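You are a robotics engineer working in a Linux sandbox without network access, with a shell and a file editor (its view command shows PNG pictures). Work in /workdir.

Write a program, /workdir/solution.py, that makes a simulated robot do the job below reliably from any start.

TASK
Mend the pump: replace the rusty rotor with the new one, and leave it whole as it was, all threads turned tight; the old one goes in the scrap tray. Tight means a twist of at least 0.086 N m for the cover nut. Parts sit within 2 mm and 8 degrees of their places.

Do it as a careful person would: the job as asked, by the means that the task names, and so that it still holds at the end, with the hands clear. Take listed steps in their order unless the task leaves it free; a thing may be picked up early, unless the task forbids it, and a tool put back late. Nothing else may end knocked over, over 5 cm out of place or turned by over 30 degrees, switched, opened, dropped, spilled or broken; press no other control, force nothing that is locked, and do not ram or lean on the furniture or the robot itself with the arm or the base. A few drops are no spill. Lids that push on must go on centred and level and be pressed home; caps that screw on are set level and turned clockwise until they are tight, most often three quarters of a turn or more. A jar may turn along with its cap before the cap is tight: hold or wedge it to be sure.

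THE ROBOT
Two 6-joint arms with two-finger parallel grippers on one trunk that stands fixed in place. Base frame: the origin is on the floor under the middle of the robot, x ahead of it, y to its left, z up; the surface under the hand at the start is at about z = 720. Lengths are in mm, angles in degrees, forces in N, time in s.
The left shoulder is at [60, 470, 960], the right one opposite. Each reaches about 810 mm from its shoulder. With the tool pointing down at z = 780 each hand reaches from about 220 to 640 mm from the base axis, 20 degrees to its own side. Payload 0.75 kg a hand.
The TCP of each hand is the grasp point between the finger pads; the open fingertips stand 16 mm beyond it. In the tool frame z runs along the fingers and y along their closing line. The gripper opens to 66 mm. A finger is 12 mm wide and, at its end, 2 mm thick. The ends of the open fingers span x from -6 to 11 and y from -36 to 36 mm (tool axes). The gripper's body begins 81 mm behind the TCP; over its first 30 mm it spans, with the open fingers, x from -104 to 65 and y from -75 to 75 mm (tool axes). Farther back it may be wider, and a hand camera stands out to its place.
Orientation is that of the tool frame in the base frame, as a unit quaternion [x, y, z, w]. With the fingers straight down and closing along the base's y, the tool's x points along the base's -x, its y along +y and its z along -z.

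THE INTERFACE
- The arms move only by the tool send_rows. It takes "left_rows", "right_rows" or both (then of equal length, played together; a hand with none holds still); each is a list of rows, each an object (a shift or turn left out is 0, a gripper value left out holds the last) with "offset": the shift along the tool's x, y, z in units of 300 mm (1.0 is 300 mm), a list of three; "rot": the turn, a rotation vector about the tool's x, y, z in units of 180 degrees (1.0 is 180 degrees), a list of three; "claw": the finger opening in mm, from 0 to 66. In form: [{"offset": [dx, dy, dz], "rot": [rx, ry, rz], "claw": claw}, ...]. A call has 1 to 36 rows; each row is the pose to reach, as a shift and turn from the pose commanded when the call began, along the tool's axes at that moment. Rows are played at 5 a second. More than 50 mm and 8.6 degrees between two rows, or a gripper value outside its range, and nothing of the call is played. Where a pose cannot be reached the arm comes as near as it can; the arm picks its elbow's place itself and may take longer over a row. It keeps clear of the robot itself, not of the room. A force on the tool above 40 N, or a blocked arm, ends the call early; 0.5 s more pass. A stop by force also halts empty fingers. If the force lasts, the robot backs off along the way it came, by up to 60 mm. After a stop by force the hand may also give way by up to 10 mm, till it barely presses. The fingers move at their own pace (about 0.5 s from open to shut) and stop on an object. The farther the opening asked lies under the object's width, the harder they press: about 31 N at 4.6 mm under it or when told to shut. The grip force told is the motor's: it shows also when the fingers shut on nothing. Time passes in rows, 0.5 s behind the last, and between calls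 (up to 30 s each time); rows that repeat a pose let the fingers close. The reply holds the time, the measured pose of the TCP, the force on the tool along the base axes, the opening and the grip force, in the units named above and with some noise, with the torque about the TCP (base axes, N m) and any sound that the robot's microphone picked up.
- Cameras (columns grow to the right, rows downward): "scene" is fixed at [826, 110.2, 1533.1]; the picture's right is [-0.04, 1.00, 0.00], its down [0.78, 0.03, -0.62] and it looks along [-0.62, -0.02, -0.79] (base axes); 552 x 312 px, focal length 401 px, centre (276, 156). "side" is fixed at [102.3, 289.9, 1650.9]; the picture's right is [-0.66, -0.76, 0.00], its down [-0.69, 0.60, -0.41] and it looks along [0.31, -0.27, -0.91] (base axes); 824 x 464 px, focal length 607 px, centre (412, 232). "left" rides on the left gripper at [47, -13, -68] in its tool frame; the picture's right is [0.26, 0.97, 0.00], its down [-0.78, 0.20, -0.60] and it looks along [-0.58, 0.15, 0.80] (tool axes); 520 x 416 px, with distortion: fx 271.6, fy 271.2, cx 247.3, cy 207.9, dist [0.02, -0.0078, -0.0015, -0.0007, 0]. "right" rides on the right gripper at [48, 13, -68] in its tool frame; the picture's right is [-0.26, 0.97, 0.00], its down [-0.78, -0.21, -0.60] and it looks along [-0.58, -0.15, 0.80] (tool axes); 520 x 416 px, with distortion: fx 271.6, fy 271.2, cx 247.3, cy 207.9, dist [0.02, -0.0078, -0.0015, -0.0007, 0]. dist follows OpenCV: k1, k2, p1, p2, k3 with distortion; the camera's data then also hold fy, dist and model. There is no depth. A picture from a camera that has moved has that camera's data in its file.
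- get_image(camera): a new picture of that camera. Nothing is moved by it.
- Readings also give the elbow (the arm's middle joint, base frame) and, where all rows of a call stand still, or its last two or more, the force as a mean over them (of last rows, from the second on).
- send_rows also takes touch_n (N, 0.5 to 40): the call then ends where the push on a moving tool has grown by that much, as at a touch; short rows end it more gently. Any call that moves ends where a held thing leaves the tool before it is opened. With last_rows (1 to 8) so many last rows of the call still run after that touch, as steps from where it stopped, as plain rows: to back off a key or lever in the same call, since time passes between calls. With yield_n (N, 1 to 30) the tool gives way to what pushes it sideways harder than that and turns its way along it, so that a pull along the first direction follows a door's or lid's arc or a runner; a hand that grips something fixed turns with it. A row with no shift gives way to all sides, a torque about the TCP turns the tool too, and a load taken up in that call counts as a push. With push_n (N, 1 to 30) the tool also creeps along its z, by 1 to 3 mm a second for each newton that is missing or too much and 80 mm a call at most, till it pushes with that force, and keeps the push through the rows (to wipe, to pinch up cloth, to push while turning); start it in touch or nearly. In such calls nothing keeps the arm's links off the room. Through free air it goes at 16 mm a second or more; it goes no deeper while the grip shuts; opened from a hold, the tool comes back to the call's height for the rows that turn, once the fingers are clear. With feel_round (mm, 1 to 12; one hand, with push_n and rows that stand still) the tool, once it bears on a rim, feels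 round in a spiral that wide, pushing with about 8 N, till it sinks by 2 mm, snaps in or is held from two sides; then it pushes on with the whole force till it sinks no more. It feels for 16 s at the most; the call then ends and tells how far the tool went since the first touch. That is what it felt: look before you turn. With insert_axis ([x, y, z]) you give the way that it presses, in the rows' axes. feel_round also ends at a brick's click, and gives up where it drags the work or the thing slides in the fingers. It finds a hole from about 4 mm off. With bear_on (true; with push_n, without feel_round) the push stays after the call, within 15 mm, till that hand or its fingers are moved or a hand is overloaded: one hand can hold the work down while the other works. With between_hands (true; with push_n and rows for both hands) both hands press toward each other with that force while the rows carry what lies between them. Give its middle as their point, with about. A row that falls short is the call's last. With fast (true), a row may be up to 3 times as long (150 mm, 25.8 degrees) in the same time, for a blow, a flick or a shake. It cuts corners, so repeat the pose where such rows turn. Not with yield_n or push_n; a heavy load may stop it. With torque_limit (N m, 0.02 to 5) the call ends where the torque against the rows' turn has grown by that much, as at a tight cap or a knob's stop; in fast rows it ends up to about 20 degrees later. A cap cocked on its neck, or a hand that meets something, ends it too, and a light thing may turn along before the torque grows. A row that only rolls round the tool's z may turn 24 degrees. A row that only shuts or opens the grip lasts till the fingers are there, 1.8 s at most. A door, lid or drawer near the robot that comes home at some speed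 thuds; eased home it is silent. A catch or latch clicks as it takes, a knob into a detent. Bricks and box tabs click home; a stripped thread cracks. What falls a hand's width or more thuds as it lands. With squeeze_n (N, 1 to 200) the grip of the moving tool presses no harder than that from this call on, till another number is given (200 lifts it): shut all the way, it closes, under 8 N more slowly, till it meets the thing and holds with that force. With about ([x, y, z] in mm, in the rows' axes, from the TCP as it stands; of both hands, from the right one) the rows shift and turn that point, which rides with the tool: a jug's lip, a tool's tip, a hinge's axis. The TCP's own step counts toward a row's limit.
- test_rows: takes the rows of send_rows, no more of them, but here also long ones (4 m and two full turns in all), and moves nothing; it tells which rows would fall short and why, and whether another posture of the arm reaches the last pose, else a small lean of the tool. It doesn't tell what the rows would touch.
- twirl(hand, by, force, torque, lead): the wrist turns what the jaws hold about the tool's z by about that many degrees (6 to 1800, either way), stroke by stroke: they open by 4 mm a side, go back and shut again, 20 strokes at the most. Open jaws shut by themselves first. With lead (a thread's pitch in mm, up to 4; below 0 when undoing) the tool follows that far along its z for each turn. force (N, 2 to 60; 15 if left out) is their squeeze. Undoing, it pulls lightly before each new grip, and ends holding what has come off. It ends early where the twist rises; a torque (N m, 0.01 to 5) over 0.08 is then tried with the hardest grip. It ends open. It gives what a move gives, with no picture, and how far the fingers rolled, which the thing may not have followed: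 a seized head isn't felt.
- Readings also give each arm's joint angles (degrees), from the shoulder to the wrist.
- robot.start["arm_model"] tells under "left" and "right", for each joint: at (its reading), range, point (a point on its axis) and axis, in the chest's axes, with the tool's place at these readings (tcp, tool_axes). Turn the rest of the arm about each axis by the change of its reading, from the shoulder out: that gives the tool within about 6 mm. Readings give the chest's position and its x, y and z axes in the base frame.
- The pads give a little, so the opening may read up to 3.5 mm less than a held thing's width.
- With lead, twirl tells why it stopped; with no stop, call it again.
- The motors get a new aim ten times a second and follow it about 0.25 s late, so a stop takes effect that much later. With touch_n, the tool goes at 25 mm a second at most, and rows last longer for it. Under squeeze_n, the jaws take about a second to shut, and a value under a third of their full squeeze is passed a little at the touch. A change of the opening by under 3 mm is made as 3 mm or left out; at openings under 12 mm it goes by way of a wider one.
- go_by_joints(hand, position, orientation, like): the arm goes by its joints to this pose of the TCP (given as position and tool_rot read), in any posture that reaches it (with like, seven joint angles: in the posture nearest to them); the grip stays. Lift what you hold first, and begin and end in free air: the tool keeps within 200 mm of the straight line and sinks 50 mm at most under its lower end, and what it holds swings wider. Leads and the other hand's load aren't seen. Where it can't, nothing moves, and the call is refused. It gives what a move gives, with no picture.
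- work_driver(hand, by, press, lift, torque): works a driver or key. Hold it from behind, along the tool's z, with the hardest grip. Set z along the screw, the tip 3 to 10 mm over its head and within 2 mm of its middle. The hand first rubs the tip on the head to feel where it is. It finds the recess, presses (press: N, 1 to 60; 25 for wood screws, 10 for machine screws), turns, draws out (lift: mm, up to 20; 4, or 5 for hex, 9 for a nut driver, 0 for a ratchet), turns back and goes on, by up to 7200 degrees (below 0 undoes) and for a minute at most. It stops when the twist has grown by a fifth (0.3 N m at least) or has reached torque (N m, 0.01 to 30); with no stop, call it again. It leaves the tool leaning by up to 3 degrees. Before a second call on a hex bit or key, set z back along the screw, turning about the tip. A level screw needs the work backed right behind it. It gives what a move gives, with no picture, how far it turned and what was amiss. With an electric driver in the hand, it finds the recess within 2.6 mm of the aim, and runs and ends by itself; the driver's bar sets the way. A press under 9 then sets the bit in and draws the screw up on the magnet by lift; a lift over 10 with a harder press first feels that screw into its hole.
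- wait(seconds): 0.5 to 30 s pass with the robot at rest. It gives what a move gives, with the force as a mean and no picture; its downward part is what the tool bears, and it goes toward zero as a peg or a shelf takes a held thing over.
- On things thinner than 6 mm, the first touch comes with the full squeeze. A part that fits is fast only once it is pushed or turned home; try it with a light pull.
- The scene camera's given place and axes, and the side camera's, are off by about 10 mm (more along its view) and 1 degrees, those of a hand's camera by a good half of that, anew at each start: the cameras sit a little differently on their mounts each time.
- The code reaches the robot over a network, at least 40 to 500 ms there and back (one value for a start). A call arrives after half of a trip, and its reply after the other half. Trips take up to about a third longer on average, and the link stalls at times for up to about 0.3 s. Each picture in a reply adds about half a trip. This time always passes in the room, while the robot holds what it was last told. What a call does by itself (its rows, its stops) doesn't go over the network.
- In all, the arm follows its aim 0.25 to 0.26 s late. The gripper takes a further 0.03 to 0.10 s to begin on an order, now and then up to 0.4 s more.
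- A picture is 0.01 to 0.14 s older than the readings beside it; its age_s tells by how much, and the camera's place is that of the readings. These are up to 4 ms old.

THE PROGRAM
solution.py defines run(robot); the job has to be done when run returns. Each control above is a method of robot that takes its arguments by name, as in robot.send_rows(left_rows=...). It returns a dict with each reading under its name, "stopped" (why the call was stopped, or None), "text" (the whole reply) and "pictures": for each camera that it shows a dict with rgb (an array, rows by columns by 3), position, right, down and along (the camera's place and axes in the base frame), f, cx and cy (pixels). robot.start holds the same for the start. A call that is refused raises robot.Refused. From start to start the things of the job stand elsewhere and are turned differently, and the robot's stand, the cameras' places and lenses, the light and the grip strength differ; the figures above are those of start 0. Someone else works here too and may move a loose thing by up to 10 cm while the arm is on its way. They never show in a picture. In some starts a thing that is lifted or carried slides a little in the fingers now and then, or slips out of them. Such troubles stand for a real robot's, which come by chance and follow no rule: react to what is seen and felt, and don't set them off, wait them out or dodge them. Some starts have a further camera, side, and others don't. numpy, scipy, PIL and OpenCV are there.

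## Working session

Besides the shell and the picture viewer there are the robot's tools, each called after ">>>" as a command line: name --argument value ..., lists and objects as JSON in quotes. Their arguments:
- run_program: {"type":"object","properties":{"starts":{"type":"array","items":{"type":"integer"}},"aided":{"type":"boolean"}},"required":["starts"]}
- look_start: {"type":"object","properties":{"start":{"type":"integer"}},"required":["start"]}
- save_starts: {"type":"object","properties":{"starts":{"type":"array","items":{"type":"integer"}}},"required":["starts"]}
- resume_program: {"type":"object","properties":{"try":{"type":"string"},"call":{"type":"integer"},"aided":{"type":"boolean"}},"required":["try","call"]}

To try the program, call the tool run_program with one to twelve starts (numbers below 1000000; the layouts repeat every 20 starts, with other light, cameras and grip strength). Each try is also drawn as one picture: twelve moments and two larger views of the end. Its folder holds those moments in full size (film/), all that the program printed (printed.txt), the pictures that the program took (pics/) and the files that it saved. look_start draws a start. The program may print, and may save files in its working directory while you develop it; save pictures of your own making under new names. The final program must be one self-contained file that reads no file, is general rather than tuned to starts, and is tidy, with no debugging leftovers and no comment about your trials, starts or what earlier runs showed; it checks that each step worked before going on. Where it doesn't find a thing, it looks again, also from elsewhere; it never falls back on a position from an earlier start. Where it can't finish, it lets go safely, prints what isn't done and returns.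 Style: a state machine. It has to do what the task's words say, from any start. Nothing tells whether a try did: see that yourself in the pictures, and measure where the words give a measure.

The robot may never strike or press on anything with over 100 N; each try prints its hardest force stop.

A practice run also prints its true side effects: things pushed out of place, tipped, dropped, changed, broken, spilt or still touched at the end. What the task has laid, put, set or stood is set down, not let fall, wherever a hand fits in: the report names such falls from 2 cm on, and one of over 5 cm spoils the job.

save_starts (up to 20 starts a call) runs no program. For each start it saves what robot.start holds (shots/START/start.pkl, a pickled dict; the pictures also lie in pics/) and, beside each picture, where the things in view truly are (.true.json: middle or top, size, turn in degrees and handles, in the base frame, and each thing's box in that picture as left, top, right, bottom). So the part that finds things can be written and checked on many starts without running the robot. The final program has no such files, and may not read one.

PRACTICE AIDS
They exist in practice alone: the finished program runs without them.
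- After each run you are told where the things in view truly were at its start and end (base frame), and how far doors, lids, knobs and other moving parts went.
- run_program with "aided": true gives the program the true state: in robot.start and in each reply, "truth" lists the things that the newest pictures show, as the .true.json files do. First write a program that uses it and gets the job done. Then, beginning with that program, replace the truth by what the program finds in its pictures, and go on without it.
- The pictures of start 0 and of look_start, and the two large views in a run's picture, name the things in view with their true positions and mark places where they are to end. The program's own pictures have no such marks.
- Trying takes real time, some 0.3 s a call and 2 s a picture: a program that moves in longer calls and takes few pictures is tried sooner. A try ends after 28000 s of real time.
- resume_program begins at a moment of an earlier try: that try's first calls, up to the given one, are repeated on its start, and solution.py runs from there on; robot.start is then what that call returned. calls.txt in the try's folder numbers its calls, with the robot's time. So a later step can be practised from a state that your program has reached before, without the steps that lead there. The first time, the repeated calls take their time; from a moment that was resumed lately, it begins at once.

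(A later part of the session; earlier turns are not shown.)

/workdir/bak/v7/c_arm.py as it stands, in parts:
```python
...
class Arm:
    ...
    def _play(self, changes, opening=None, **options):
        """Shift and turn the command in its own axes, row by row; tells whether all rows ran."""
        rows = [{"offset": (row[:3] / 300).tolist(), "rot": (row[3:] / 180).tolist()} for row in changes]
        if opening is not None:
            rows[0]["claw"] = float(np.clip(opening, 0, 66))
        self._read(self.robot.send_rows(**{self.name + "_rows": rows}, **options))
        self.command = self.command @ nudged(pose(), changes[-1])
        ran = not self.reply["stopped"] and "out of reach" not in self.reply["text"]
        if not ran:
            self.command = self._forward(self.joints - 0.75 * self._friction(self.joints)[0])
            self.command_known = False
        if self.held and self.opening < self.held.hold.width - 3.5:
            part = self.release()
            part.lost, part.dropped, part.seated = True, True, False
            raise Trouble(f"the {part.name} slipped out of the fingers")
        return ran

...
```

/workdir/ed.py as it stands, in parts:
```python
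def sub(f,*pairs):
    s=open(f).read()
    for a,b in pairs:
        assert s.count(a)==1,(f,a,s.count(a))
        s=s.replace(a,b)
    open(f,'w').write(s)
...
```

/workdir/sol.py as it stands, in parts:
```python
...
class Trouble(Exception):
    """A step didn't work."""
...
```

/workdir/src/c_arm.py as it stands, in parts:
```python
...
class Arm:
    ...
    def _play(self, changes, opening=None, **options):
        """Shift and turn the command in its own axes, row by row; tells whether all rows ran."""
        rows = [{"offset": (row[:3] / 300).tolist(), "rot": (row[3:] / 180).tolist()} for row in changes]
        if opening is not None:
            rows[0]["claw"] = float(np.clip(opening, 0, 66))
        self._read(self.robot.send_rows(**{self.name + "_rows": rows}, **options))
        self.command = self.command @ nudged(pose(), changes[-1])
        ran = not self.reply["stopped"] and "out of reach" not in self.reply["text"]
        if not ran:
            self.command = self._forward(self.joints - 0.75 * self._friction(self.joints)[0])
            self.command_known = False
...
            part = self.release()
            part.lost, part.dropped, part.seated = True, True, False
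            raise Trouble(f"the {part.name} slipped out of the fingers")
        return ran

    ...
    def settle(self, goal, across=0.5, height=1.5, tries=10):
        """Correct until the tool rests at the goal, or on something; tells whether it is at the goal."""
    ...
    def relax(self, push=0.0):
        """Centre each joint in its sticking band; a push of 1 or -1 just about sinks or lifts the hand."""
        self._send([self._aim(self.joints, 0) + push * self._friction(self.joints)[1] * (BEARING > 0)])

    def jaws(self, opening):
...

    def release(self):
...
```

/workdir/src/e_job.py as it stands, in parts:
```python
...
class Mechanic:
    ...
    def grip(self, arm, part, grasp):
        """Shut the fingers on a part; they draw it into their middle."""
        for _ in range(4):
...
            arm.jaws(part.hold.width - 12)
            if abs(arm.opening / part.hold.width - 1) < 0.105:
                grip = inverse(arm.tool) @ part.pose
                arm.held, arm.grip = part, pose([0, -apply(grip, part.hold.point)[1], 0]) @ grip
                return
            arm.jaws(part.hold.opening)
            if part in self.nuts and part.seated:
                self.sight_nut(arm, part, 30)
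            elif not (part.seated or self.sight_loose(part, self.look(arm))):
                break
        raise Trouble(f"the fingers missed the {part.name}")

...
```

```bash
cd /workdir && cat src/d_plan.py; cat lg.sh; W=190 ./lg.sh 036_start141 455 480
```

```text
# ---------------------------------------------------------------- the things and the room on the bench

CELL = 3.0
TABLE = grid(np.arange(-300, 330, CELL), np.arange(-420, 420, CELL), [0]).reshape(-1, int(840 / CELL), 3)
ROBOT_BODY = Solid(rectangle(185, 600), 700, 845, step=500)


class Thing:
    """A loose thing: its shape, the poses in which it rests on a level surface, and where it is.

    It looks the same after a turn by period. Each fall is a tilt and a roll in which it may lie.
    It counts as found where at least least_score of its outline shows.
    """
    least_score = 0.5

    def __init__(self, name, solids, period, falls=(), bulk=None):
        self.name, self.solids, self.bulk, self.period = name, solids, bulk or solids, period
        self.pose, self.seat = pose(), None
        self.lost, self.hidden, self.seated = True, False, False
        self.corners = np.vstack([solid.corners for solid in solids])
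        self.centre = (self.corners.min(0) + self.corners.max(0)) / 2
        self.radius = np.linalg.norm(self.corners - self.centre, axis=1).max()
        self.rests = [pose()] + [self.lying(tilt, roll) for tilt, roll in falls]

    def lying(self, tilt, roll):
        rotation = turn_y(tilt) @ turn_z(roll)
        return pose(-np.r_[rotation[:2] @ self.centre, (self.corners @ rotation[2]).min()], rotation)

    def headings(self, rest):
        """A rest turned all round, finely enough for a search."""
        radius = np.linalg.norm(apply(rest, self.corners)[:, :2], axis=1).max()
        period = self.period if abs(rest[2, 2]) > 0.99 else 360
        count = int(np.ceil(period / max(300 / radius, 10)))
        return [pose(rotation=turn_z(period * k / count)) @ rest for k in range(count)]

    def all_turns(self):
        """The thing turned coarsely in all ways about its middle."""
        return [pose(rotation=turn_z(way) @ turn_y(tilt) @ turn_z(roll)) @ pose(-self.centre)
                for tilt in range(0, 181, 30) for way in np.arange(0, 359, 30 / max(np.sin(np.radians(tilt)), 0.01))
                for roll in range(0, self.period, 30)]

    def middle(self):
        return apply(self.pose, self.centre)

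    def on_pump(self):
        x, y, z = apply(self.pose, self.corners).T
        return bool(np.any((np.abs(x) < 42) & (np.abs(y) < 64) & (z > 45)))


class Hold:
    """A way to hold a part, with the grasps that turn and tilt the tool about a point on it.

    The point comes to lie at pad, given as the tool's x and z. The fingers come down opened by spare
    more than the width that they read on the part. Tilted, they keep higher up as rise tells, to
    clear the face below. Only grasps tilted by no more than lean serve in and out of the part's seat.
    """

    def __init__(self, point, pad, width, yaws, tilts, *, spare=14, rise=5, lean=0):
        self.point, self.width, self.opening = np.array(point, float), width, width + spare
        angles = grid(tilts, yaws, [0])[:, :2]
        self.straight = np.abs(angles[:, 0]) <= lean
        self.grasps = np.array([
            pose(self.point + rise * (np.abs(turn_y(tilt)[2]).sum() - 1) * UP, turn_z(yaw) @ turn_y(tilt) @ DOWN)
            @ pose([-pad[0], 0, -pad[1]]) for tilt, yaw in angles])


POKES = Hold((0, 0, 8), (2.8, 10.6), 0, range(0, 360, 15), range(-45, 46, 15)).grasps


class Part(Thing):
    """A part of the pump with its seat there, its holds from the best on, and those to turn it over by."""
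    takes_fingers = False  # whether its bore is wide enough for the shut fingers

    def __init__(self, name, solids, period, falls, seat, holds, rim_holds=()):
        super().__init__(name, solids, period, falls)
        self.pose, self.seat = seat, seat
        self.lost, self.seated, self.tight, self.dropped = False, True, False, False
        self.holds, self.hold, self.rim_holds = holds, holds[0], rim_holds

    def turn_from_seat(self):
        return wrap(yaw_of(inverse(self.seat) @ self.pose), self.period)

    def overturned(self):
        return bool(self.rim_holds) and tilt_of(self.pose) > 80

    def overhang(self, tool):
        """How far the part stands above the fingertips."""
        tips = np.vstack([finger.corners for finger in fingers(self.hold.width)])
        return apply(self.pose, self.corners)[:, 2].max() - apply(tool, tips)[:, 2].min()


def make_parts():
    """The two nuts, the cover, the rusty rotor and the new one."""
    round_about, slight, steep = range(0, 360, 15), range(-40, 41, 10), range(-120, 121, 10)
    by_flats = [Hold((0, 0, 9), (0.8, 10.6), 12.2, range(0, 360, 60), slight, spare=spare) for spare in (14, 6)]
    by_flange = [Hold((0, 0, 0.8), (2.6, 12.1), 16.2, range(0, 360, 10), range(60, 301, 10), spare=8, rise=0)]
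    by_boss = [Hold((0, 0, 16), (2.3, 10.6), 27.3, round_about, slight, lean=20)]
    by_bore_and_edge = [Hold((x, 0, 0), (-0.2, 11.8), 31.3, (90, 270), (140, 160, 200, 220), spare=8, rise=0)
                        for x in (21, -21)]
    by_shaft = [Hold((0, 0, height), (2.3, 10.6), 13.2, round_about, steep, spare=spare, lean=30)
                for height, spare in ((41, 14), (41, 6), (33, 6), (53, 6))]
    on_studs = [pose([*stud, COVER_TOP], turn_z(30)) for stud in STUDS[::-1]]
    nuts = [Part("nut", NUT, 60, [(102, 30), (93, 0), (180, 0)], seat, by_flats, by_flange) for seat in on_studs]
    cover = Part("cover", COVER, 180, [(180, 0)], pose(BODY_TOP * UP), by_boss, by_bore_and_edge)
    old = Part("rusty rotor", rotor("rust", "outline"), 90, [(101, 45)], pose(ROTOR_FOOT * UP), by_shaft)
    new = Part("new rotor", rotor("any", "all"), 90, [(101, 45)], pose(ROTOR_FOOT * UP), by_shaft)
    new.lost, new.seated = True, False
    cover.least_score, cover.takes_fingers = 0.65, True
    return nuts, cover, old, new


@functools.lru_cache(None)
def hand_points(opening):
    """Points on the fingers, the gripper's body, its camera and the wrist, in the tool frame."""
    rings = [finger.corners for length in (8, 16, 28, 40, 55) for finger in fingers(opening, length)]
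    plates = ((-22, 22, 76, -81), (-42, 65, 32, -81), (38, 72, 30, -58), (-104, -50, 24, -98))
    body = [grid(np.linspace(x0, x1, (x1 - x0) // 12 + 2), np.linspace(-y, y, y // 6 + 2), [z])
            for x0, x1, y, z in plates]
    wrist = grid([-104, -45, 0, 65], [-35, 0, 35], [-140]), grid([-45, 45], [-45, 45], [-200])
    return np.unique(np.vstack([*rings, *finger_bulk(opening)[2:], *body, *wrist]), axis=0)


def cells(points):
    """The indices of the table's cells under points."""
    index = np.round((points[..., :2] - TABLE[0, 0, :2]) / CELL).astype(int)
    return tuple(np.moveaxis(np.clip(index, 0, np.array(TABLE.shape[:2]) - 1), -1, 0))


def depth_within(mask):
    return cv2.distanceTransform(mask.astype(np.uint8), cv2.DIST_L2, 5) * CELL


def tops_of(solids):
    """How high the solids stand on each cell of the table."""
    tops = np.zeros(TABLE.shape[:2], np.float32)
    for solid in sorted(solids, key=lambda solid: solid.corners[:, 2].max()):
        outline = cv2.convexHull(np.array(cells(solid.corners)[::-1], np.int32).T)
        cv2.fillConvexPoly(tops, outline, float(solid.corners[:, 2].max()))
    return tops


class TableMap:
    """Which cells are bare table: an even grey in the nearest views, in one stretch with the pump."""

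    def __init__(self):
        self.votes = np.zeros((2, *TABLE.shape[:2]))
        self.bare = None

    def update(self, views, solids):
        self.votes *= 0.25
        for view in views:
            pixels, free = view.project(TABLE), view.beside([solid.corners for solid in solids], 3)
            weight = view.shows(pixels) * view.sample(free, pixels) / np.square(TABLE - view.camera[:3, 3]).sum(2)
            self.votes += [weight * view.sample(view.plainness(), pixels), weight]
        plain = self.votes[0] / (self.votes[1] + 1e-30)
        from_known = depth_within(tops_of(solids) == 0)
        plain[from_known < 13] = 1
        labels = cv2.connectedComponents((depth_within(plain > 0.7) > 21).astype(np.uint8))[1]
        from_stretch = depth_within(labels != labels[cells(np.zeros(3))])
        self.bare = (np.minimum(from_stretch, from_known) < 33) & (cv2.medianBlur(np.float32(plain), 5) > 0.4)


class Room:
    """How high things stand on the table; what is neither bare nor known is taken for a steep heap."""

    def __init__(self, bare, solids):
        tops, unknown = tops_of(solids), ~bare
        self.heights = np.where(unknown & (tops == 0), np.minimum(22 + 1.2 * depth_within(unknown), 240), tops)
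        self.widened = [cv2.dilate(self.heights, np.ones((size, size))) for size in (1, 5, 9)]

    def clearance(self, points, widen=0):
        return (points[..., 2] - self.widened[widen][cells(points)]).min(-1)

    def strain(self, arm, tools, opening):
        """How ill each pose suits an arm, by lean, stretch and nearness to things; infinite if it can't be."""
        able = arm.reaches(tools, 6) & arm.reaches(raised(tools, 70), 3) & (tools[:, 2, 2] < -0.3)
        joints, points = arm.joints_for(tools)[able], apply_each(tools[able], hand_points(opening))
        under = cells(points)
        touching = np.array([(points[..., 2] - heights[under]).min(1) < 1 for heights in self.widened])
        costs = np.full(len(tools), np.inf)
        costs[able] = (np.where(touching[0], np.inf, 3 * touching[1] + touching[2]) + self.heights[under].max(1) / 150
                       + 6 * np.arccos(np.minimum(-tools[able, 2, 2], 1)) + np.maximum(52 - joints[:, 2], 0) ** 2 / 100
                       + np.maximum(25 - joints[:, 4], 0) / 3 + np.abs(joints[:, 5]) / 400)
        return costs

    def free_spots(self, part, rests, level=0.0, near=(0, 0), apart=40):
        """Poses in which a part has room on the surface at this level, each with a cost."""
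        room, places = depth_within(self.heights == level), TABLE[::3, ::3].reshape(-1, 3) + level * UP
        spots = []
        for rest in (pose(rotation=turn_z(yaw)) @ rest for rest in rests for yaw in range(0, 360, 45)):
            rim = hull(apply(rest, part.corners)[:, :2])
            gaps = room[cells(places[:, None, :2] + np.r_[rim, rim[::3] / 2])].min(1)
            costs = 40 / np.clip(gaps, 10, 45) + np.linalg.norm(places[:, :2] - near, axis=1) / 100
            costs += np.where(gaps < 10, np.inf, np.maximum(places[:, 0] - 80, 0) / 40)
            for _ in range(40):
                best = costs.argmin()
                if np.isfinite(costs[best]):
                    spots.append((pose(places[best]) @ rest, costs[best]))
                costs[np.linalg.norm(places - places[best], axis=1) < apart] = np.inf
        return spots

    def route(self, arms, part, goals, into_seat):
        """The first leg of the easiest way to bring a part to one of the goals, each a pose with a cost.

        Chooses the part's hold. Gives the arm, the grasp, where the leg ends, and whether that is
        a goal or a stop on the table.
        """
        for hold in part.rim_holds if part.overturned() else part.holds:
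            part.hold = hold
            leg = self._first_leg(arms, part, goals, into_seat)
            if leg:
                return leg
        raise Trouble(f"no hand can move the {part.name} from where it is")

    def push(self, arms, part):
        """The easiest push of shut fingers that gives a part more room: the arm and its first and last pose."""
        corners = apply(part.pose, part.corners)
        foot = np.r_[part.middle()[:2], corners[:, 2].min()]
        corners = corners - foot
        gaps = depth_within(self.heights < foot[2] + 3)
        by_bore = part.takes_fingers and abs(part.pose[2, 2]) > 0.95
        best, least = None, np.inf
        for way in np.c_[circle(1, corners=24), np.zeros(24)]:
            front = foot + 0.7 * corners[corners @ way > 0]
            blocked = any(gaps[cells(front + step * way)].min() == 0 for step in range(15, 51, 7))
            room = gaps[cells(foot + 0.7 * corners + 50 * way)].min()
            touch = (corners[:, 2].max() - 10) * UP if by_bore else ((corners @ way).min() - 9) * way
            tools = pose(foot + touch) @ POKES
            for arm in arms if room and not blocked else ():
                costs = np.mean([self.strain(arm, pose(step * way) @ tools, 0) for step in range(0, 61, 10)], 0)
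                if costs.min() + 100 / room < least:
                    tool, least = tools[costs.argmin()], costs.min() + 100 / room
                    best = arm, tool, pose(60 * way) @ tool
        if best is None:
            raise Trouble(f"no hand can move the {part.name} from where it is")
        return best

    def _first_leg(self, arms, part, goals, into_seat):
        def strains(place):
            return np.hstack([self.strain(arm, place @ part.hold.grasps, part.hold.opening) for arm in arms])

        ways = [(arm, grasp) for arm in arms for grasp in part.hold.grasps]
        leaning = np.where(np.tile(part.hold.straight, len(arms)), 0, np.inf)
        picks = strains(part.pose) + (leaning if part.seated else 0)
        costs = np.array([strains(goal) + cost + (leaning if into_seat else 0) for goal, cost in goals])
        for stops in range(3):
            if not goals or np.isinf(picks).all():
                break
            if np.isfinite(picks + costs).any():
                goal, way = np.unravel_index(np.argmin(picks + costs), costs.shape)
                return (*ways[way], goals[goal][0], stops == 0)
            if stops == 0:
                rests = part.rests[:1 if part.rim_holds and not part.overturned() else 2]
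                goals = self.free_spots(part, rests, apart=28)
                halts = np.array([strains(goal) + cost / 2 for goal, cost in goals]).reshape(-1, len(ways))
            costs = halts + (halts + costs.min(0)).min(1, keepdims=True)
        return None


#!/bin/bash
# lg.sh RUN [from] [to] [extra grep -v pattern]: compact log
awk -v a=${2:-0} -v b=${3:-99999} '{n=substr($1,2)+0} /^\[/{p=(n>=a&&n<=b)} p' runs/$1/log.txt | grep -v -E "${4:-XXXX}" | sed -E -e 's/ lean -?0.0 -?0.0//g' -e 's/  +/ /g' -e 's/\[ /[/g' -e 's/send_rows //' -e 's/-> (None|True) //' -e 's/ Job//' | cut -c1-${W:-200}
[455 823s] TRUTH rotor [105. -120. 14.] y75.0 t101
[455 823s] fit [view455] 0 0.00 [0. 0. 0. 0. 0. 0.]
[455 823s] posefit [view455] 59 0.63 <136.5 -121.4 19.1 yaw 99 lean 78.3 0.0 v> new rotor [0.15 -0.03 -0.56 -0.04 -0.5 0.04]
[455 823s] sight new rotor [view455] [0.70 0.30 2.50 0.50 4 1.50] [12 8 5 3 2 2] array(3, 3) [<136.6 -121.5 18.5 yaw 101 lean 78.8 0.0 v> <136.6 -121.5 11.5 yaw 101 lean 78.8 0.0 v> <136.6 -
[455 823s] sight_held right -> view455
[456 824s] . right [417.6, -98.0, 739.8] F [-4.1, -5.2, 2.2] T [0.1, -0.18, 0.04] w 12.90 32.80
[456 824s] relax right 0.50 at <97.9 -119.7 21.3 yaw -3 lean 0.5 7.6 v> press -0.56
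[457 826s] . right [417.8, -97.6, 739.5] F [0.9, 0.6, 2.0] T [-0.07, 0.15, -0.03] w 26.90 0.20
[458 829s] . right [416.4, -97.3, 774.5] F [0.5, -0.2, -3.4] T [0.16, -0.11, 0.02] w 26.90 0.10
[458 829s] move right <98.1 -119.3 63.6 yaw -3 lean 0.5 7.4 v> 4 at <96.7 -119.0 56.0 yaw -3 lean 1.1 7.6 v> press -3.35
[458 829s] let_go right -> None
[459 829s] TRUTH rotor [104. -121. 13.] y77.0 t101
[459 829s] fit [view459] 0 0.00 [0. 0. 0. 0. 0. 0.]
[459 829s] posefit [view459] 88 0.52 <134.4 -122.6 18.4 yaw 94 lean 78.8 -2.1 v> new rotor [-1.9 -0.82 0.01 0. 0. -0.58]
[459 829s] sight new rotor [view459] [4 4 0.10 0.10 0.10 8] [6 4 2 2] guesses=[<136.3 -121.8 18.4 yaw 99 lean 78.9 -1.6 v> <136.3 -121.8 18.4 yaw 107 lean 78.9 -1.6 v> <136.3 -121.8 18.4 yaw
[459 829s] sight_loose new rotor view459 -> True
[459 829s] set_down right <135.2 -123.0 18.4 yaw 101 lean 79.0 -0.0 v> -> None
[459 829s] route Room [right left] new rotor [[<0.0 0.0 30.0 yaw 0> 0] [<0.0 0.0 30.0 yaw 90> 0] [<0.0 0.0 30.0 yaw 180> 0] [<0.0 0.0 30.0 yaw -90> 0]] True -> [right <-5.2 8.9 46.1 yaw 120 
[460 836s] . right [416.3, -96.1, 778.3] F [1.1, 1.4, -2.8] T [0.07, -0.1, 0.02] w 26.90 0.00
[460 836s] move right <96.7 -119.0 62.1 yaw -3 lean 1.1 7.6 v> 20 None at <96.7 -117.8 59.7 yaw -3 lean 1.2 7.3 v> press -2.61
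[461 838s] . right [404.4, -100.5, 790.9] F [2.6, 4.7, -3.8] T [0.05, 0.06, -0.01] w 26.90 0.00
[461 838s] move right <87.1 -120.8 77.3 yaw -2 lean -41.0 1.4 v> 20 27.20 at <86.7 -120.2 73.9 yaw -2 lean -40.5 1.6 v> press -2.79
[461 838s] travel right <87.1 -120.8 77.3 yaw -2 lean -41.0 1.4 v> 27.20 -> None
[462 838s] fit [view462] 0 0.00 [0. 0. 0. 0. 0. 0.]
[462 838s] posefit [view462] 136 0.67 <134.6 -123.8 18.4 yaw 98 lean 78.7 -2.5 v> new rotor [0.26 -1.19 0.01 -0. 0. -0.42]
[462 838s] sight new rotor [view462] [4 4 0.10 0.10 0.10 8] [12 8 5 3 2 2] guesses=[<134.4 -122.6 18.4 yaw 94 lean 78.8 -2.1 v> <134.4 -122.6 18.4 yaw 99 lean 78.8 -2.1 v> <134.4 -122.6 18.4
[462 838s] sight_loose new rotor view462 [12 8 5 3 2 2] -> True
[463 841s] . right [403.4, -104.8, 770.6] F [1.0, 1.8, 1.4] T [-0.04, -0.06, -0.08] w 26.90 0.10
[463 841s] move right <87.4 -124.3 57.0 yaw -12 lean -41.3 -11.2 v> 3 at <85.8 -123.4 53.5 yaw -13 lean -40.9 -11.1 v> press -0.76
[464 841s] fit [view464] 0 0.00 [0. 0. 0. 0. 0. 0.]
[464 841s] posefit [view464] 124 0.62 <133.9 -124.4 18.5 yaw 98 lean 78.7 -2.4 v> new rotor [-0.74 -0.63 0.01 -0. 0.01 0.1 ]
[464 841s] sight new rotor [view464] [4 4 0.10 0.10 0.10 8] [6 4 2 2] guesses=[<134.6 -123.8 18.4 yaw 98 lean 78.7 -2.5 v> <134.6 -123.8 18.4 yaw 106 lean 78.7 -2.5 v> <134.6 -123.8 18.4 yaw
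[464 841s] sight_loose new rotor view464 [6 4 2 2] -> True
[465 844s] . right [404.5, -105.2, 738.7] F [-11.8, -10.8, 17.1] T [-0.29, 0.33, -0.13] w 27.50 1.90
[465 844s] move right <86.6 -125.0 19.5 yaw -12 lean -41.2 -11.3 v> 3 at <86.8 -123.3 21.9 yaw -13 lean -41.4 -11.4 v> press 0.24
[466 844s] fit [view466] 0 0.00 [0. 0. 0. 0. 0. 0.]
[466 844s] posefit [view466] 132 0.63 <135.0 -124.5 18.5 yaw 98 lean 78.8 -2.5 v> new rotor [1.14 -0.07 0.07 0. 0.03 -0.08]
[466 844s] sight new rotor [view466] [4 4 0.10 0.10 0.10 8] -> True
[466 844s] reach_for right new rotor <-5.2 8.9 46.1 yaw 120 lean -25.7 48.6 v> -> None
[467 846s] . right [404.8, -104.9, 738.7] F [-12.5, -9.7, 15.5] T [-0.36, 0.07, -0.28] w 27.50 2.10
[467 846s] correct right <87.8 -125.0 19.6 yaw -12 lean -41.2 -11.2 v> at <87.1 -122.9 21.9 yaw -12 lean -41.4 -11.4 v> press 0.43
[468 847s] . right [404.9, -104.6, 738.7] F [-15.5, -11.8, 21.3] T [-0.44, 0.31, -0.22] w 27.90 2.60
[468 847s] correct right <87.8 -125.0 19.6 yaw -12 lean -41.2 -11.2 v> at <87.3 -122.6 21.9 yaw -12 lean -41.4 -11.7 v> press 0.63
[469 848s] . right [405.1, -104.8, 738.6] F [-14.5, -9.2, 19.9] T [-0.35, 0.13, -0.1] w 27.20 0.50
[469 848s] correct right <87.8 -125.0 19.6 yaw -12 lean -41.2 -11.2 v> at <87.5 -122.8 21.7 yaw -12 lean -41.4 -11.5 v> press 0.79
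[470 849s] . right [405.1, -104.8, 738.5] F [-16.0, -8.2, 22.7] T [-0.44, 0.12, -0.2] w 27.20 0.30
[470 849s] correct right <87.8 -125.0 19.6 yaw -12 lean -41.2 -11.2 v> at <87.5 -122.8 21.6 yaw -12 lean -41.4 -11.5 v> press 0.95
[471 850s] . right [405.2, -104.7, 738.5] F [-16.9, -6.4, 25.0] T [-0.5, 0.13, -0.34] w 27.50 1.00
[471 850s] correct right <87.8 -125.0 19.6 yaw -12 lean -41.2 -11.2 v> at <87.6 -122.7 21.6 yaw -12 lean -41.4 -11.6 v> press 1.08
[471 850s] settle right <87.8 -125.0 19.6 yaw -12 lean -41.2 -11.2 v> 0.80 1.40 -> False at <87.6 -122.7 21.6 yaw -12 lean -41.4 -11.6 v> press 1.08
[472 851s] . right [407.7, -107.3, 737.1] F [-0.1, -1.0, 2.8] T [-0.03, 0.0, 0.01] w 12.90 33.40
[472 851s] SAYS stopped in row 1 (right hand): the force on the tool passed its limit at 62 N (the readings are from after the stop); the commanded pose is now the measured one
[472 851s] grip right new rotor <-5.2 8.9 46.1 yaw 120 lean -25.7 48.6 v> -> None
[473 853s] . right [406.3, -106.4, 758.0] F [2.2, 3.9, -2.9] T [-0.08, -0.12, -0.11] w 23.10 0.00
[473 853s] move right <90.1 -125.2 40.3 yaw -12 lean -41.6 -11.3 v> 3 at <88.7 -124.7 41.1 yaw -12 lean -41.5 -11.2 v> press -2.09
[474 853s] TRUTH rotor [106. -121. 13.] y78.0 t101
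[474 853s] fit [view474] 0 0.00 [0. 0. 0. 0. 0. 0.]
[474 853s] posefit [view474] 97 0.58 <133.8 -124.2 18.8 yaw 96 lean 80.8 -2.4 v> new rotor [-0.6 0.12 -0.39 -0.02 1.87 0.02]
[474 853s] sight new rotor [view474] [0.70 0.30 2.50 0.50 4 1.50] [12 8 5 3 2 2] array(3, 3) [<133.6 -124.2 39.1 yaw 98 lean 78.9 -2.8 v> <133.6 -124.2 32.1 yaw 98 lean 78.9 -2.8 v> <133.6 -
[474 853s] sight_held right -> view474
[474 853s] take right new rotor <-5.2 8.9 46.1 yaw 120 lean -25.7 48.6 v> -> None
[475 857s] . right [404.9, -103.4, 858.3] F [0.5, -0.1, -3.6] T [0.12, 0.04, 0.12] w 23.10 0.10
[475 857s] move right <88.7 -124.7 138.6 yaw -12 lean -41.5 -11.2 v> 12 None at <87.1 -123.1 140.5 yaw -13 lean -41.1 -11.3 v> press -2.03
[476 858s] . go_by_joints right [405.3, -103.1, 858.8] F [0.7, 1.8, -0.7] T [-0.08, -0.02, -0.14] w 23.10 0.00
[477 860s] . right [404.5, -103.5, 858.2] F [-0.9, -1.3, -1.1] T [0.09, 0.05, 0.05] w 23.10 0.10
[477 860s] roll right 119.37 at <86.6 -123.2 140.4 yaw 112 lean -40.8 -11.2 v> press -1.08
[478 862s] . right [323.0, -187.3, 852.8] F [-1.6, -5.3, 1.6] T [0.13, -0.03, 0.11] w 23.10 0.10
[478 862s] move right <5.2 -208.9 138.6 yaw 121 lean -24.9 47.2 v> 12 None at <6.1 -207.3 138.0 yaw 120 lean -24.7 47.0 v> press -0.21
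[479 864s] . right [321.7, -188.5, 788.9] F [-1.6, -4.7, 2.7] T [-0.17, 0.0, -0.05] w 23.10 0.00
[479 864s] move right <5.2 -208.9 75.1 yaw 121 lean -24.9 47.2 v> 12 None at <5.0 -208.4 74.1 yaw 121 lean -24.6 46.9 v> press 0.02
[479 864s] travel right <5.2 -208.9 75.1 yaw 121 lean -24.9 47.2 v> -> None
[480 864s] fit [view480] 0 0.00 [0. 0. 0. 0. 0. 0.]
[480 864s] posefit [view480] 26 0.15 <23.8 -230.5 32.4 yaw -8 lean -0.3 0.1> new rotor [-0.18 -0.03 0.41 0.04 0.66 0.21]
[480 864s] sight new rotor [view480] [0.70 0.30 2.50 0.50 4 1.50] [12 8 5 3 2 2] array(3, 3) [<23.6 -230.3 32.8 yaw -0 lean 0.2 -0.4> <23.6 -230.3 25.8 yaw -0 lean 0.2 -0.4> <23.6 -230.3 18.
[480 864s] sight_held right -> view480
```

```bash
cd /workdir && cat ed.py && python - <<'EOF'
from ed import *
sub('src/c_arm.py',
 ('''        if self.held and self.opening < self.held.hold.width - 3.5:''',
  '''        if self.held and not -3.5 < self.opening - self.held.hold.width < 6:'''),
 ('''    def jaws(self, opening):
        self._play(np.zeros((3, 6)), opening)
''','''    def jaws(self, opening):
        """Set the fingers; a stop halts them, so the order is then given once more."""
        if not any(self._play(np.zeros((3, 6)), opening) for _ in range(2)):
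            raise Trouble(f"the {self.name} fingers were stopped")
'''))
sub('src/e_job.py',
 ('''            arm.settle(part.pose @ grasp, 0.8, 1.4)
            arm.jaws(part.hold.width - 12)''',
  '''            if not arm.settle(part.pose @ grasp, 0.8, 1.4) or arm.pull < -12:
                arm.relax(-0.5)
            arm.jaws(part.hold.width - 12)'''))
EOF
python lint.py; python build.py --resume 036_start141 429; ls runs/036_start141 | head -30; cat build.py
```

```text
def sub(f,*pairs):
    s=open(f).read()
    for a,b in pairs:
        assert s.count(a)==1,(f,a,s.count(a))
        s=s.replace(a,b)
    open(f,'w').write(s)
def put(f,name,new):
    """replace the def/class of that name (any indent) by new text"""
    import re
    s=open(f).read(); m=list(re.finditer(r'^( *)(def|class) '+name+r'\b',s,re.M)); assert len(m)==1,(name,len(m)); m=m[0]
    e=re.compile(r'\n+(?= {0,%d}\S)'%len(m[1])).search(s,m.end()); end=e.start() if e else len(s.rstrip())
    open(f,'w').write(s[:m.start()]+new.strip('\n')+s[end:] if new else s[:m.start()]+s[e.end() if e else len(s):])
unknown attrs ['start', 'send_rows', 'Refused', 'go_by_joints', 'get_image']
unused defs []
unused attrs []
long []
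calls.txt
film
film.png
log.txt
map_0049.png
map_0057.png
map_0160.png
map_0269.png
map_0312.png
map_0358.png
map_0396.png
map_0429.png
map_0511.png
map_0582.png
map_0635.png
map_0742.png
map_0856.png
moves.pkl
pics
printed.txt
solution.py
state_0.pkl
state_151.pkl
state_160.pkl
state_259.pkl
state_269.pkl
state_302.pkl
state_312.pkl
state_330.pkl
state_332.pkl
import sys,glob,base64,argparse
a=argparse.ArgumentParser(); a.add_argument('--final',action='store_true'); a.add_argument('--resume',nargs=2); a.add_argument('--exp'); a=a.parse_args()
s=''.join(open(f).read() for f in sorted(glob.glob('src/*.py')))
open('sol.py','w').write(s)
if not a.final:
    s+='\n_RESUME='+(repr((int(a.resume[1]),base64.b64encode(open(f'runs/{a.resume[0]}/state_{a.resume[1]}.pkl','rb').read()))) if a.resume else 'None')+'\n'+open('dev.py').read()
    if a.exp: s+=open(a.exp).read()
open('solution.py','w').write(s); exec(compile(s,'solution.py','exec'),{'__name__':'x'})
```

>>> resume_program --try "036_start141" --call 429 --aided true

```text
start 141: the program ran to its end; ended at 1401 s after 365 calls; force stops 0; side effects: none; picture: runs/037_start141/film.png
truly, at the start (base frame, mm): rotor middle [383.0, -211.0, 751.0], turned 112.0 degrees; pump cover middle [320.0, 20.0, 786.0], turned -90.0 degrees; cover nut middle [320.0, 68.0, 788.0], turned -90.0 degrees; cover nut middle [320.0, -28.0, 788.0], turned -90.0 degrees; rusty rotor middle [320.0, 20.0, 781.0], turned -90.0 degrees; scrap top [360.0, 190.0, 724.0], turned -90.0 degrees; kitchen roll middle [570.0, 220.0, 835.0], turned 90.0 degrees; scrap tray middle [360.0, 190.0, 735.0], turned -90.0 degrees; rotor rest middle [426.0, -181.0, 731.0], turned -129.0 degrees; leaflet middle [584.0, -62.0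, 853.0], turned -90.0 degrees
truly, at the end (base frame, mm): rotor middle [320.0, 20.0, 781.0], turned -1.0 degrees; pump cover middle [320.0, 20.0, 786.0], turned -90.0 degrees; cover nut middle [320.0, 68.0, 788.0], turned -150.0 degrees; cover nut middle [320.0, -28.0, 788.0], turned 149.0 degrees; rusty rotor middle [362.0, 211.0, 737.0], turned -79.0 degrees; scrap top [360.0, 212.0, 724.0], turned -97.0 degrees; folded blue shorts middle [279.0, -462.0, 744.0], turned -89.0 degrees; folded blue shorts middle [284.0, -458.0, 728.0], turned -91.0 degrees; scrap tray middle [360.0, 212.0, 735.0], turned -97.0 degrees; kitchen roll middle [570.0, 220.0, 835.0], turned 90.0 degrees; rotor rest middle [426.0, -181.0, 731.0], turned -129.0 degrees
A nut is turned to 0.17 N m.
A nut is turned to 0.17 N m.
The pump is mended.
```

```bash
cd /workdir && W=150 ./lg.sh 036_start141 326 343 'posefit|sight|^.{0,14} fit' | head -60; W=150 ./lg.sh 037_start141 464 476 'posefit|sight|^.{0,14} fit'
```

```text
[326 536s] . left [319.1, 14.3, 830.9] F [2.5, -5.2, -2.9] T [0.11, 0.04, -0.02] w 12.90 32.80
[326 536s] correct left <2.3 -0.7 108.1 yaw -15 v> at <2.6 -1.6 108.3 yaw -15 lean -0.4 0.7 v> press -2.61
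[327 537s] . left [319.3, 13.7, 837.0] F [2.5, -4.9, -3.9] T [-0.09, -0.06, 0.01] w 12.90 32.80
[327 537s] correct left <2.3 -0.7 115.3 yaw -15 v> at <2.9 -2.3 114.4 yaw -15 lean -0.6 1.2 v> press -2.54
[327 537s] lift left 27 28 at <2.9 -2.3 114.4 yaw -15 lean -0.6 1.2 v> press -2.54
[328 537s] TRUTH outer rotor ring [0. 3. 47.] y-91.0 t0; rusty rotor [1. -2. 93.] y-91.0 t2
[328 537s] fit [view328] 118 0.91 [-0.13 -0.15 -0.15 -0.03 0. 0. ]
[328 537s] take left rusty rotor <2.2 -0.6 51.6 yaw -15 v> -> None
[329 539s] . left [318.2, 15.1, 857.3] F [0.3, -0.2, -5.6] T [-0.13, -0.04, 0.01] w 12.90 32.90
[329 539s] move left <2.8 -2.4 138.5 yaw -15 lean -0.6 1.2 v> 12 None at <2.0 -1.0 134.5 yaw -15 lean -0.4 0.9 v> press -2.55
[330 542s] . left [338.6, 100.3, 857.9] F [0.2, -1.4, 0.6] T [0.07, 0.03, 0.03] w 0.00 25.90
[330 542s] SAYS stopped in row 8 (left hand): the held thing left the tool; the commanded pose is now the measured one
[330 542s] move left <43.0 172.3 138.5 yaw -60 lean 0.1 -0.4 v> 12 None TROUBLE the rusty rotor slipped out of the fingers
[330 542s] travel left <43.0 172.3 90.4 yaw -60 lean 0.1 -0.4 v> TROUBLE the rusty rotor slipped out of the fingers
[330 542s] set_down left <42.0 174.0 4.0 yaw -45> TROUBLE the rusty rotor slipped out of the fingers
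[330 542s] scrap_old_rotor TROUBLE the rusty rotor slipped out of the fingers
[330 542s] === STATE recover
[331 543s] . left [338.1, 99.8, 857.8] F [-0.1, -0.2, 0.9] T [0.12, 0.05, 0.01] w 25.80 0.00
[332 544s] . left [337.8, 99.7, 861.4] F [-0.3, 0.2, -3.6] T [-0.08, -0.11, 0.01] w 25.80 0.10
[332 544s] move left <21.5 83.7 140.5 yaw -37 lean 0.0 0.5 v> 8 at <21.2 83.7 139.1 yaw -37 lean 0.2 0.5 v> press -2.34
[332 544s] recover -> check
[332 544s] === STATE check
[333 545s] . go_by_joints left [338.3, 99.7, 861.6] F [1.4, -1.8, -0.1] T [0.08, 0.12, 0.0] w 25.80 0.10
[334 547s] . left [337.8, 99.7, 861.8] F [-1.8, 1.7, -0.4] T [-0.08, -0.03, 0.05] w 25.80 0.00
[334 547s] roll left 80.60 at <21.2 83.7 139.5 yaw 43 lean 0.3 0.5 v> press -1.08
[335 549s] . left [316.4, 16.6, 893.1] F [-3.0, 7.5, -0.8] T [-0.11, -0.11, 0.0] w 66.00 0.00
[335 549s] move left <0.0 0.0 170.0 yaw 75 v> 20 66 at <0.8 0.5 170.4 yaw 75 lean -0.0 0.2 v> press 0.13
[335 549s] travel left <0.0 0.0 170.0 yaw 75 v> 66 -> None
[336 549s] TRUTH rusty rotor [-2. 100. 13.] y79.0 t101
[336 549s] fit [view336] 163 0.92 [0.21 0.04 0.04 0.03 -0.09 0.02]
[337 551s] . left [316.0, 15.3, 892.7] F [-2.6, 4.9, 0.0] T [-0.11, -0.09, 0.0] w 66.00 0.00
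[337 551s] roll left -90 at <0.6 -0.8 170.1 yaw -15 lean -0.0 -0.1 v> press -0.24
[338 551s] fit [view338] 230 0.92 [-0.21 0.24 -0.12 0.03 -0.03 -0.03]
[339 553s] . left [316.4, 14.8, 892.5] F [-1.0, 2.1, 0.4] T [-0.1, -0.05, 0.03] w 66.00 0.00
[339 553s] roll left -90 at <0.8 -1.0 169.7 yaw -104 lean -0.3 -0.0 v> press -0.27
[340 553s] fit [view340] 164 0.93 [-0.07 0.04 -0.05 0. 0.01 0.04]
[341 555s] . left [316.4, 15.0, 892.3] F [0.3, -0.3, 0.6] T [0.09, 0.0, -0.02] w 66.00 0.10
[341 555s] roll left -90 at <0.8 -0.8 169.5 yaw 166 lean -0.2 -0.1 v> press -0.29
[342 555s] fit [view342] 220 0.96 [0.01 0.07 -0.04 0.02 0.04 0. ]
[342 555s] look_round left [0 0 170] -> [view336 view338 view340 view342]
[342 555s] is_gone scrap tray [view336 view338 view340 view342] -> True
[342 555s] is_gone cover [view336 view338 view340 view342] -> False
[342 555s] is_gone new rotor [view336 view338 view340 view342] -> False
[342 555s] is_gone nut [view336 view338 view340 view342] -> False
[342 555s] is_gone nut [view336 view338 view340 view342] -> False
[342 555s] find scrap tray [view336 view338 view340 view342] -> True
[343 563s] . left [347.2, 156.7, 887.7] F [4.6, -4.3, -0.2] T [0.09, 0.12, 0.0] w 66.00 0.10
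[343 563s] move left <30.3 142.2 165.0 yaw 179 v> 20 66 at <30.7 141.2 165.4 yaw 179 lean 0.0 -0.1 v> press -2.22
[343 563s] travel left <30.3 142.2 165.0 yaw 179 v> 66 -> None
[464 838s] fit [view464] 0 0.00 [0. 0. 0. 0. 0. 0.]
[464 838s] reach_for right new rotor <-7.3 7.3 46.1 yaw 135 lean -37.8 37.8 v> -> None
[465 840s] . right [407.2, -100.7, 736.0] F [1.4, 3.4, -3.2] T [-0.03, -0.05, -0.07] w 26.90 0.00
[465 840s] correct right <89.5 -121.3 19.9 yaw -1 lean -41.0 0.6 v> at <89.6 -120.0 19.1 yaw -1 lean -40.9 0.5 v> press -2.43
[466 840s] . right [406.7, -101.5, 735.8] F [1.7, 1.7, -2.4] T [0.1, 0.03, 0.12] w 26.90 0.00
[466 840s] correct right <89.5 -121.3 19.9 yaw -1 lean -41.0 0.6 v> at <89.1 -120.8 18.9 yaw -1 lean -40.7 0.6 v> press -2.54
[466 840s] settle right <89.5 -121.3 19.9 yaw -1 lean -41.0 0.6 v> 0.80 1.40 at <89.1 -120.8 18.9 yaw -1 lean -40.7 0.6 v> press -2.54
[467 842s] . right [406.9, -102.4, 735.7] F [2.3, 4.0, -0.4] T [-0.07, 0.0, -0.08] w 12.90 32.80
[467 842s] grip right new rotor <-7.3 7.3 46.1 yaw 135 lean -37.8 37.8 v> -> None
[468 844s] . right [404.9, -101.6, 748.6] F [3.9, 3.8, -5.3] T [0.11, 0.05, 0.12] w 12.90 33.30
[468 844s] move right <89.3 -121.7 38.8 yaw -1 lean -40.9 0.6 v> 3 at <87.2 -121.1 31.6 yaw -1 lean -39.9 0.6 v> press -3.10
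[469 844s] TRUTH rotor [103. -120. 25.] y79.0 t100
[469 844s] fit [view469] 0 0.00 [0. 0. 0. 0. 0. 0.]
[469 844s] take right new rotor <-7.3 7.3 46.1 yaw 135 lean -37.8 37.8 v> -> None
[470 847s] . right [402.9, -101.0, 789.1] F [2.1, 4.6, -5.9] T [0.12, 0.06, 0.11] w 12.90 32.70
[470 847s] move right <87.2 -121.1 78.8 yaw -1 lean -39.9 0.6 v> 12 None at <85.1 -120.8 71.9 yaw -1 lean -39.0 0.6 v> press -3.01
[471 848s] . right [402.5, -102.8, 789.1] F [2.2, 3.1, -5.7] T [-0.06, 0.03, -0.06] w 12.90 32.90
[471 848s] roll right 66.90 at <84.8 -122.7 71.9 yaw 70 lean -39.0 1.0 v> press -2.95
[472 852s] . right [257.9, -228.7, 789.6] F [0.0, -0.3, 0.3] T [0.08, -0.15, 0.02] w 12.90 32.80
[472 852s] move right <-59.8 -251.9 79.9 yaw 45 lean 38.1 38.2 v> 12 None at <-59.6 -251.0 73.8 yaw 46 lean 38.3 38.1 v> press -0.99
[472 852s] travel right <-59.8 -251.9 79.9 yaw 45 lean 38.1 38.2 v> -> None
[473 852s] TRUTH rotor [-66. -257. 59.] y-176.0 t1
[473 852s] fit [view473] 0 0.00 [0. 0. 0. 0. 0. 0.]
[474 855s] . right [260.5, -227.7, 768.1] F [-1.5, -2.0, 2.1] T [-0.1, 0.07, 0.04] w 12.90 32.60
[474 855s] move right <-57.5 -250.9 56.7 yaw 36 lean 44.0 31.9 v> 4 at <-57.3 -250.2 52.1 yaw 37 lean 44.2 31.9 v> press -0.84
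[475 855s] TRUTH rotor [-65. -255. 37.] y176.0 t1
[475 855s] fit [view475] 0 0.00 [0. 0. 0. 0. 0. 0.]
[476 857s] . right [259.3, -229.5, 762.5] F [-3.6, -3.7, 8.7] T [0.46, -0.78, -0.13] w 12.90 33.20
[476 857s] move right <-57.3 -251.1 49.5 yaw 38 lean 44.0 32.0 v> 2 at <-58.5 -252.0 46.6 yaw 37 lean 44.3 32.1 v> press -0.58
```

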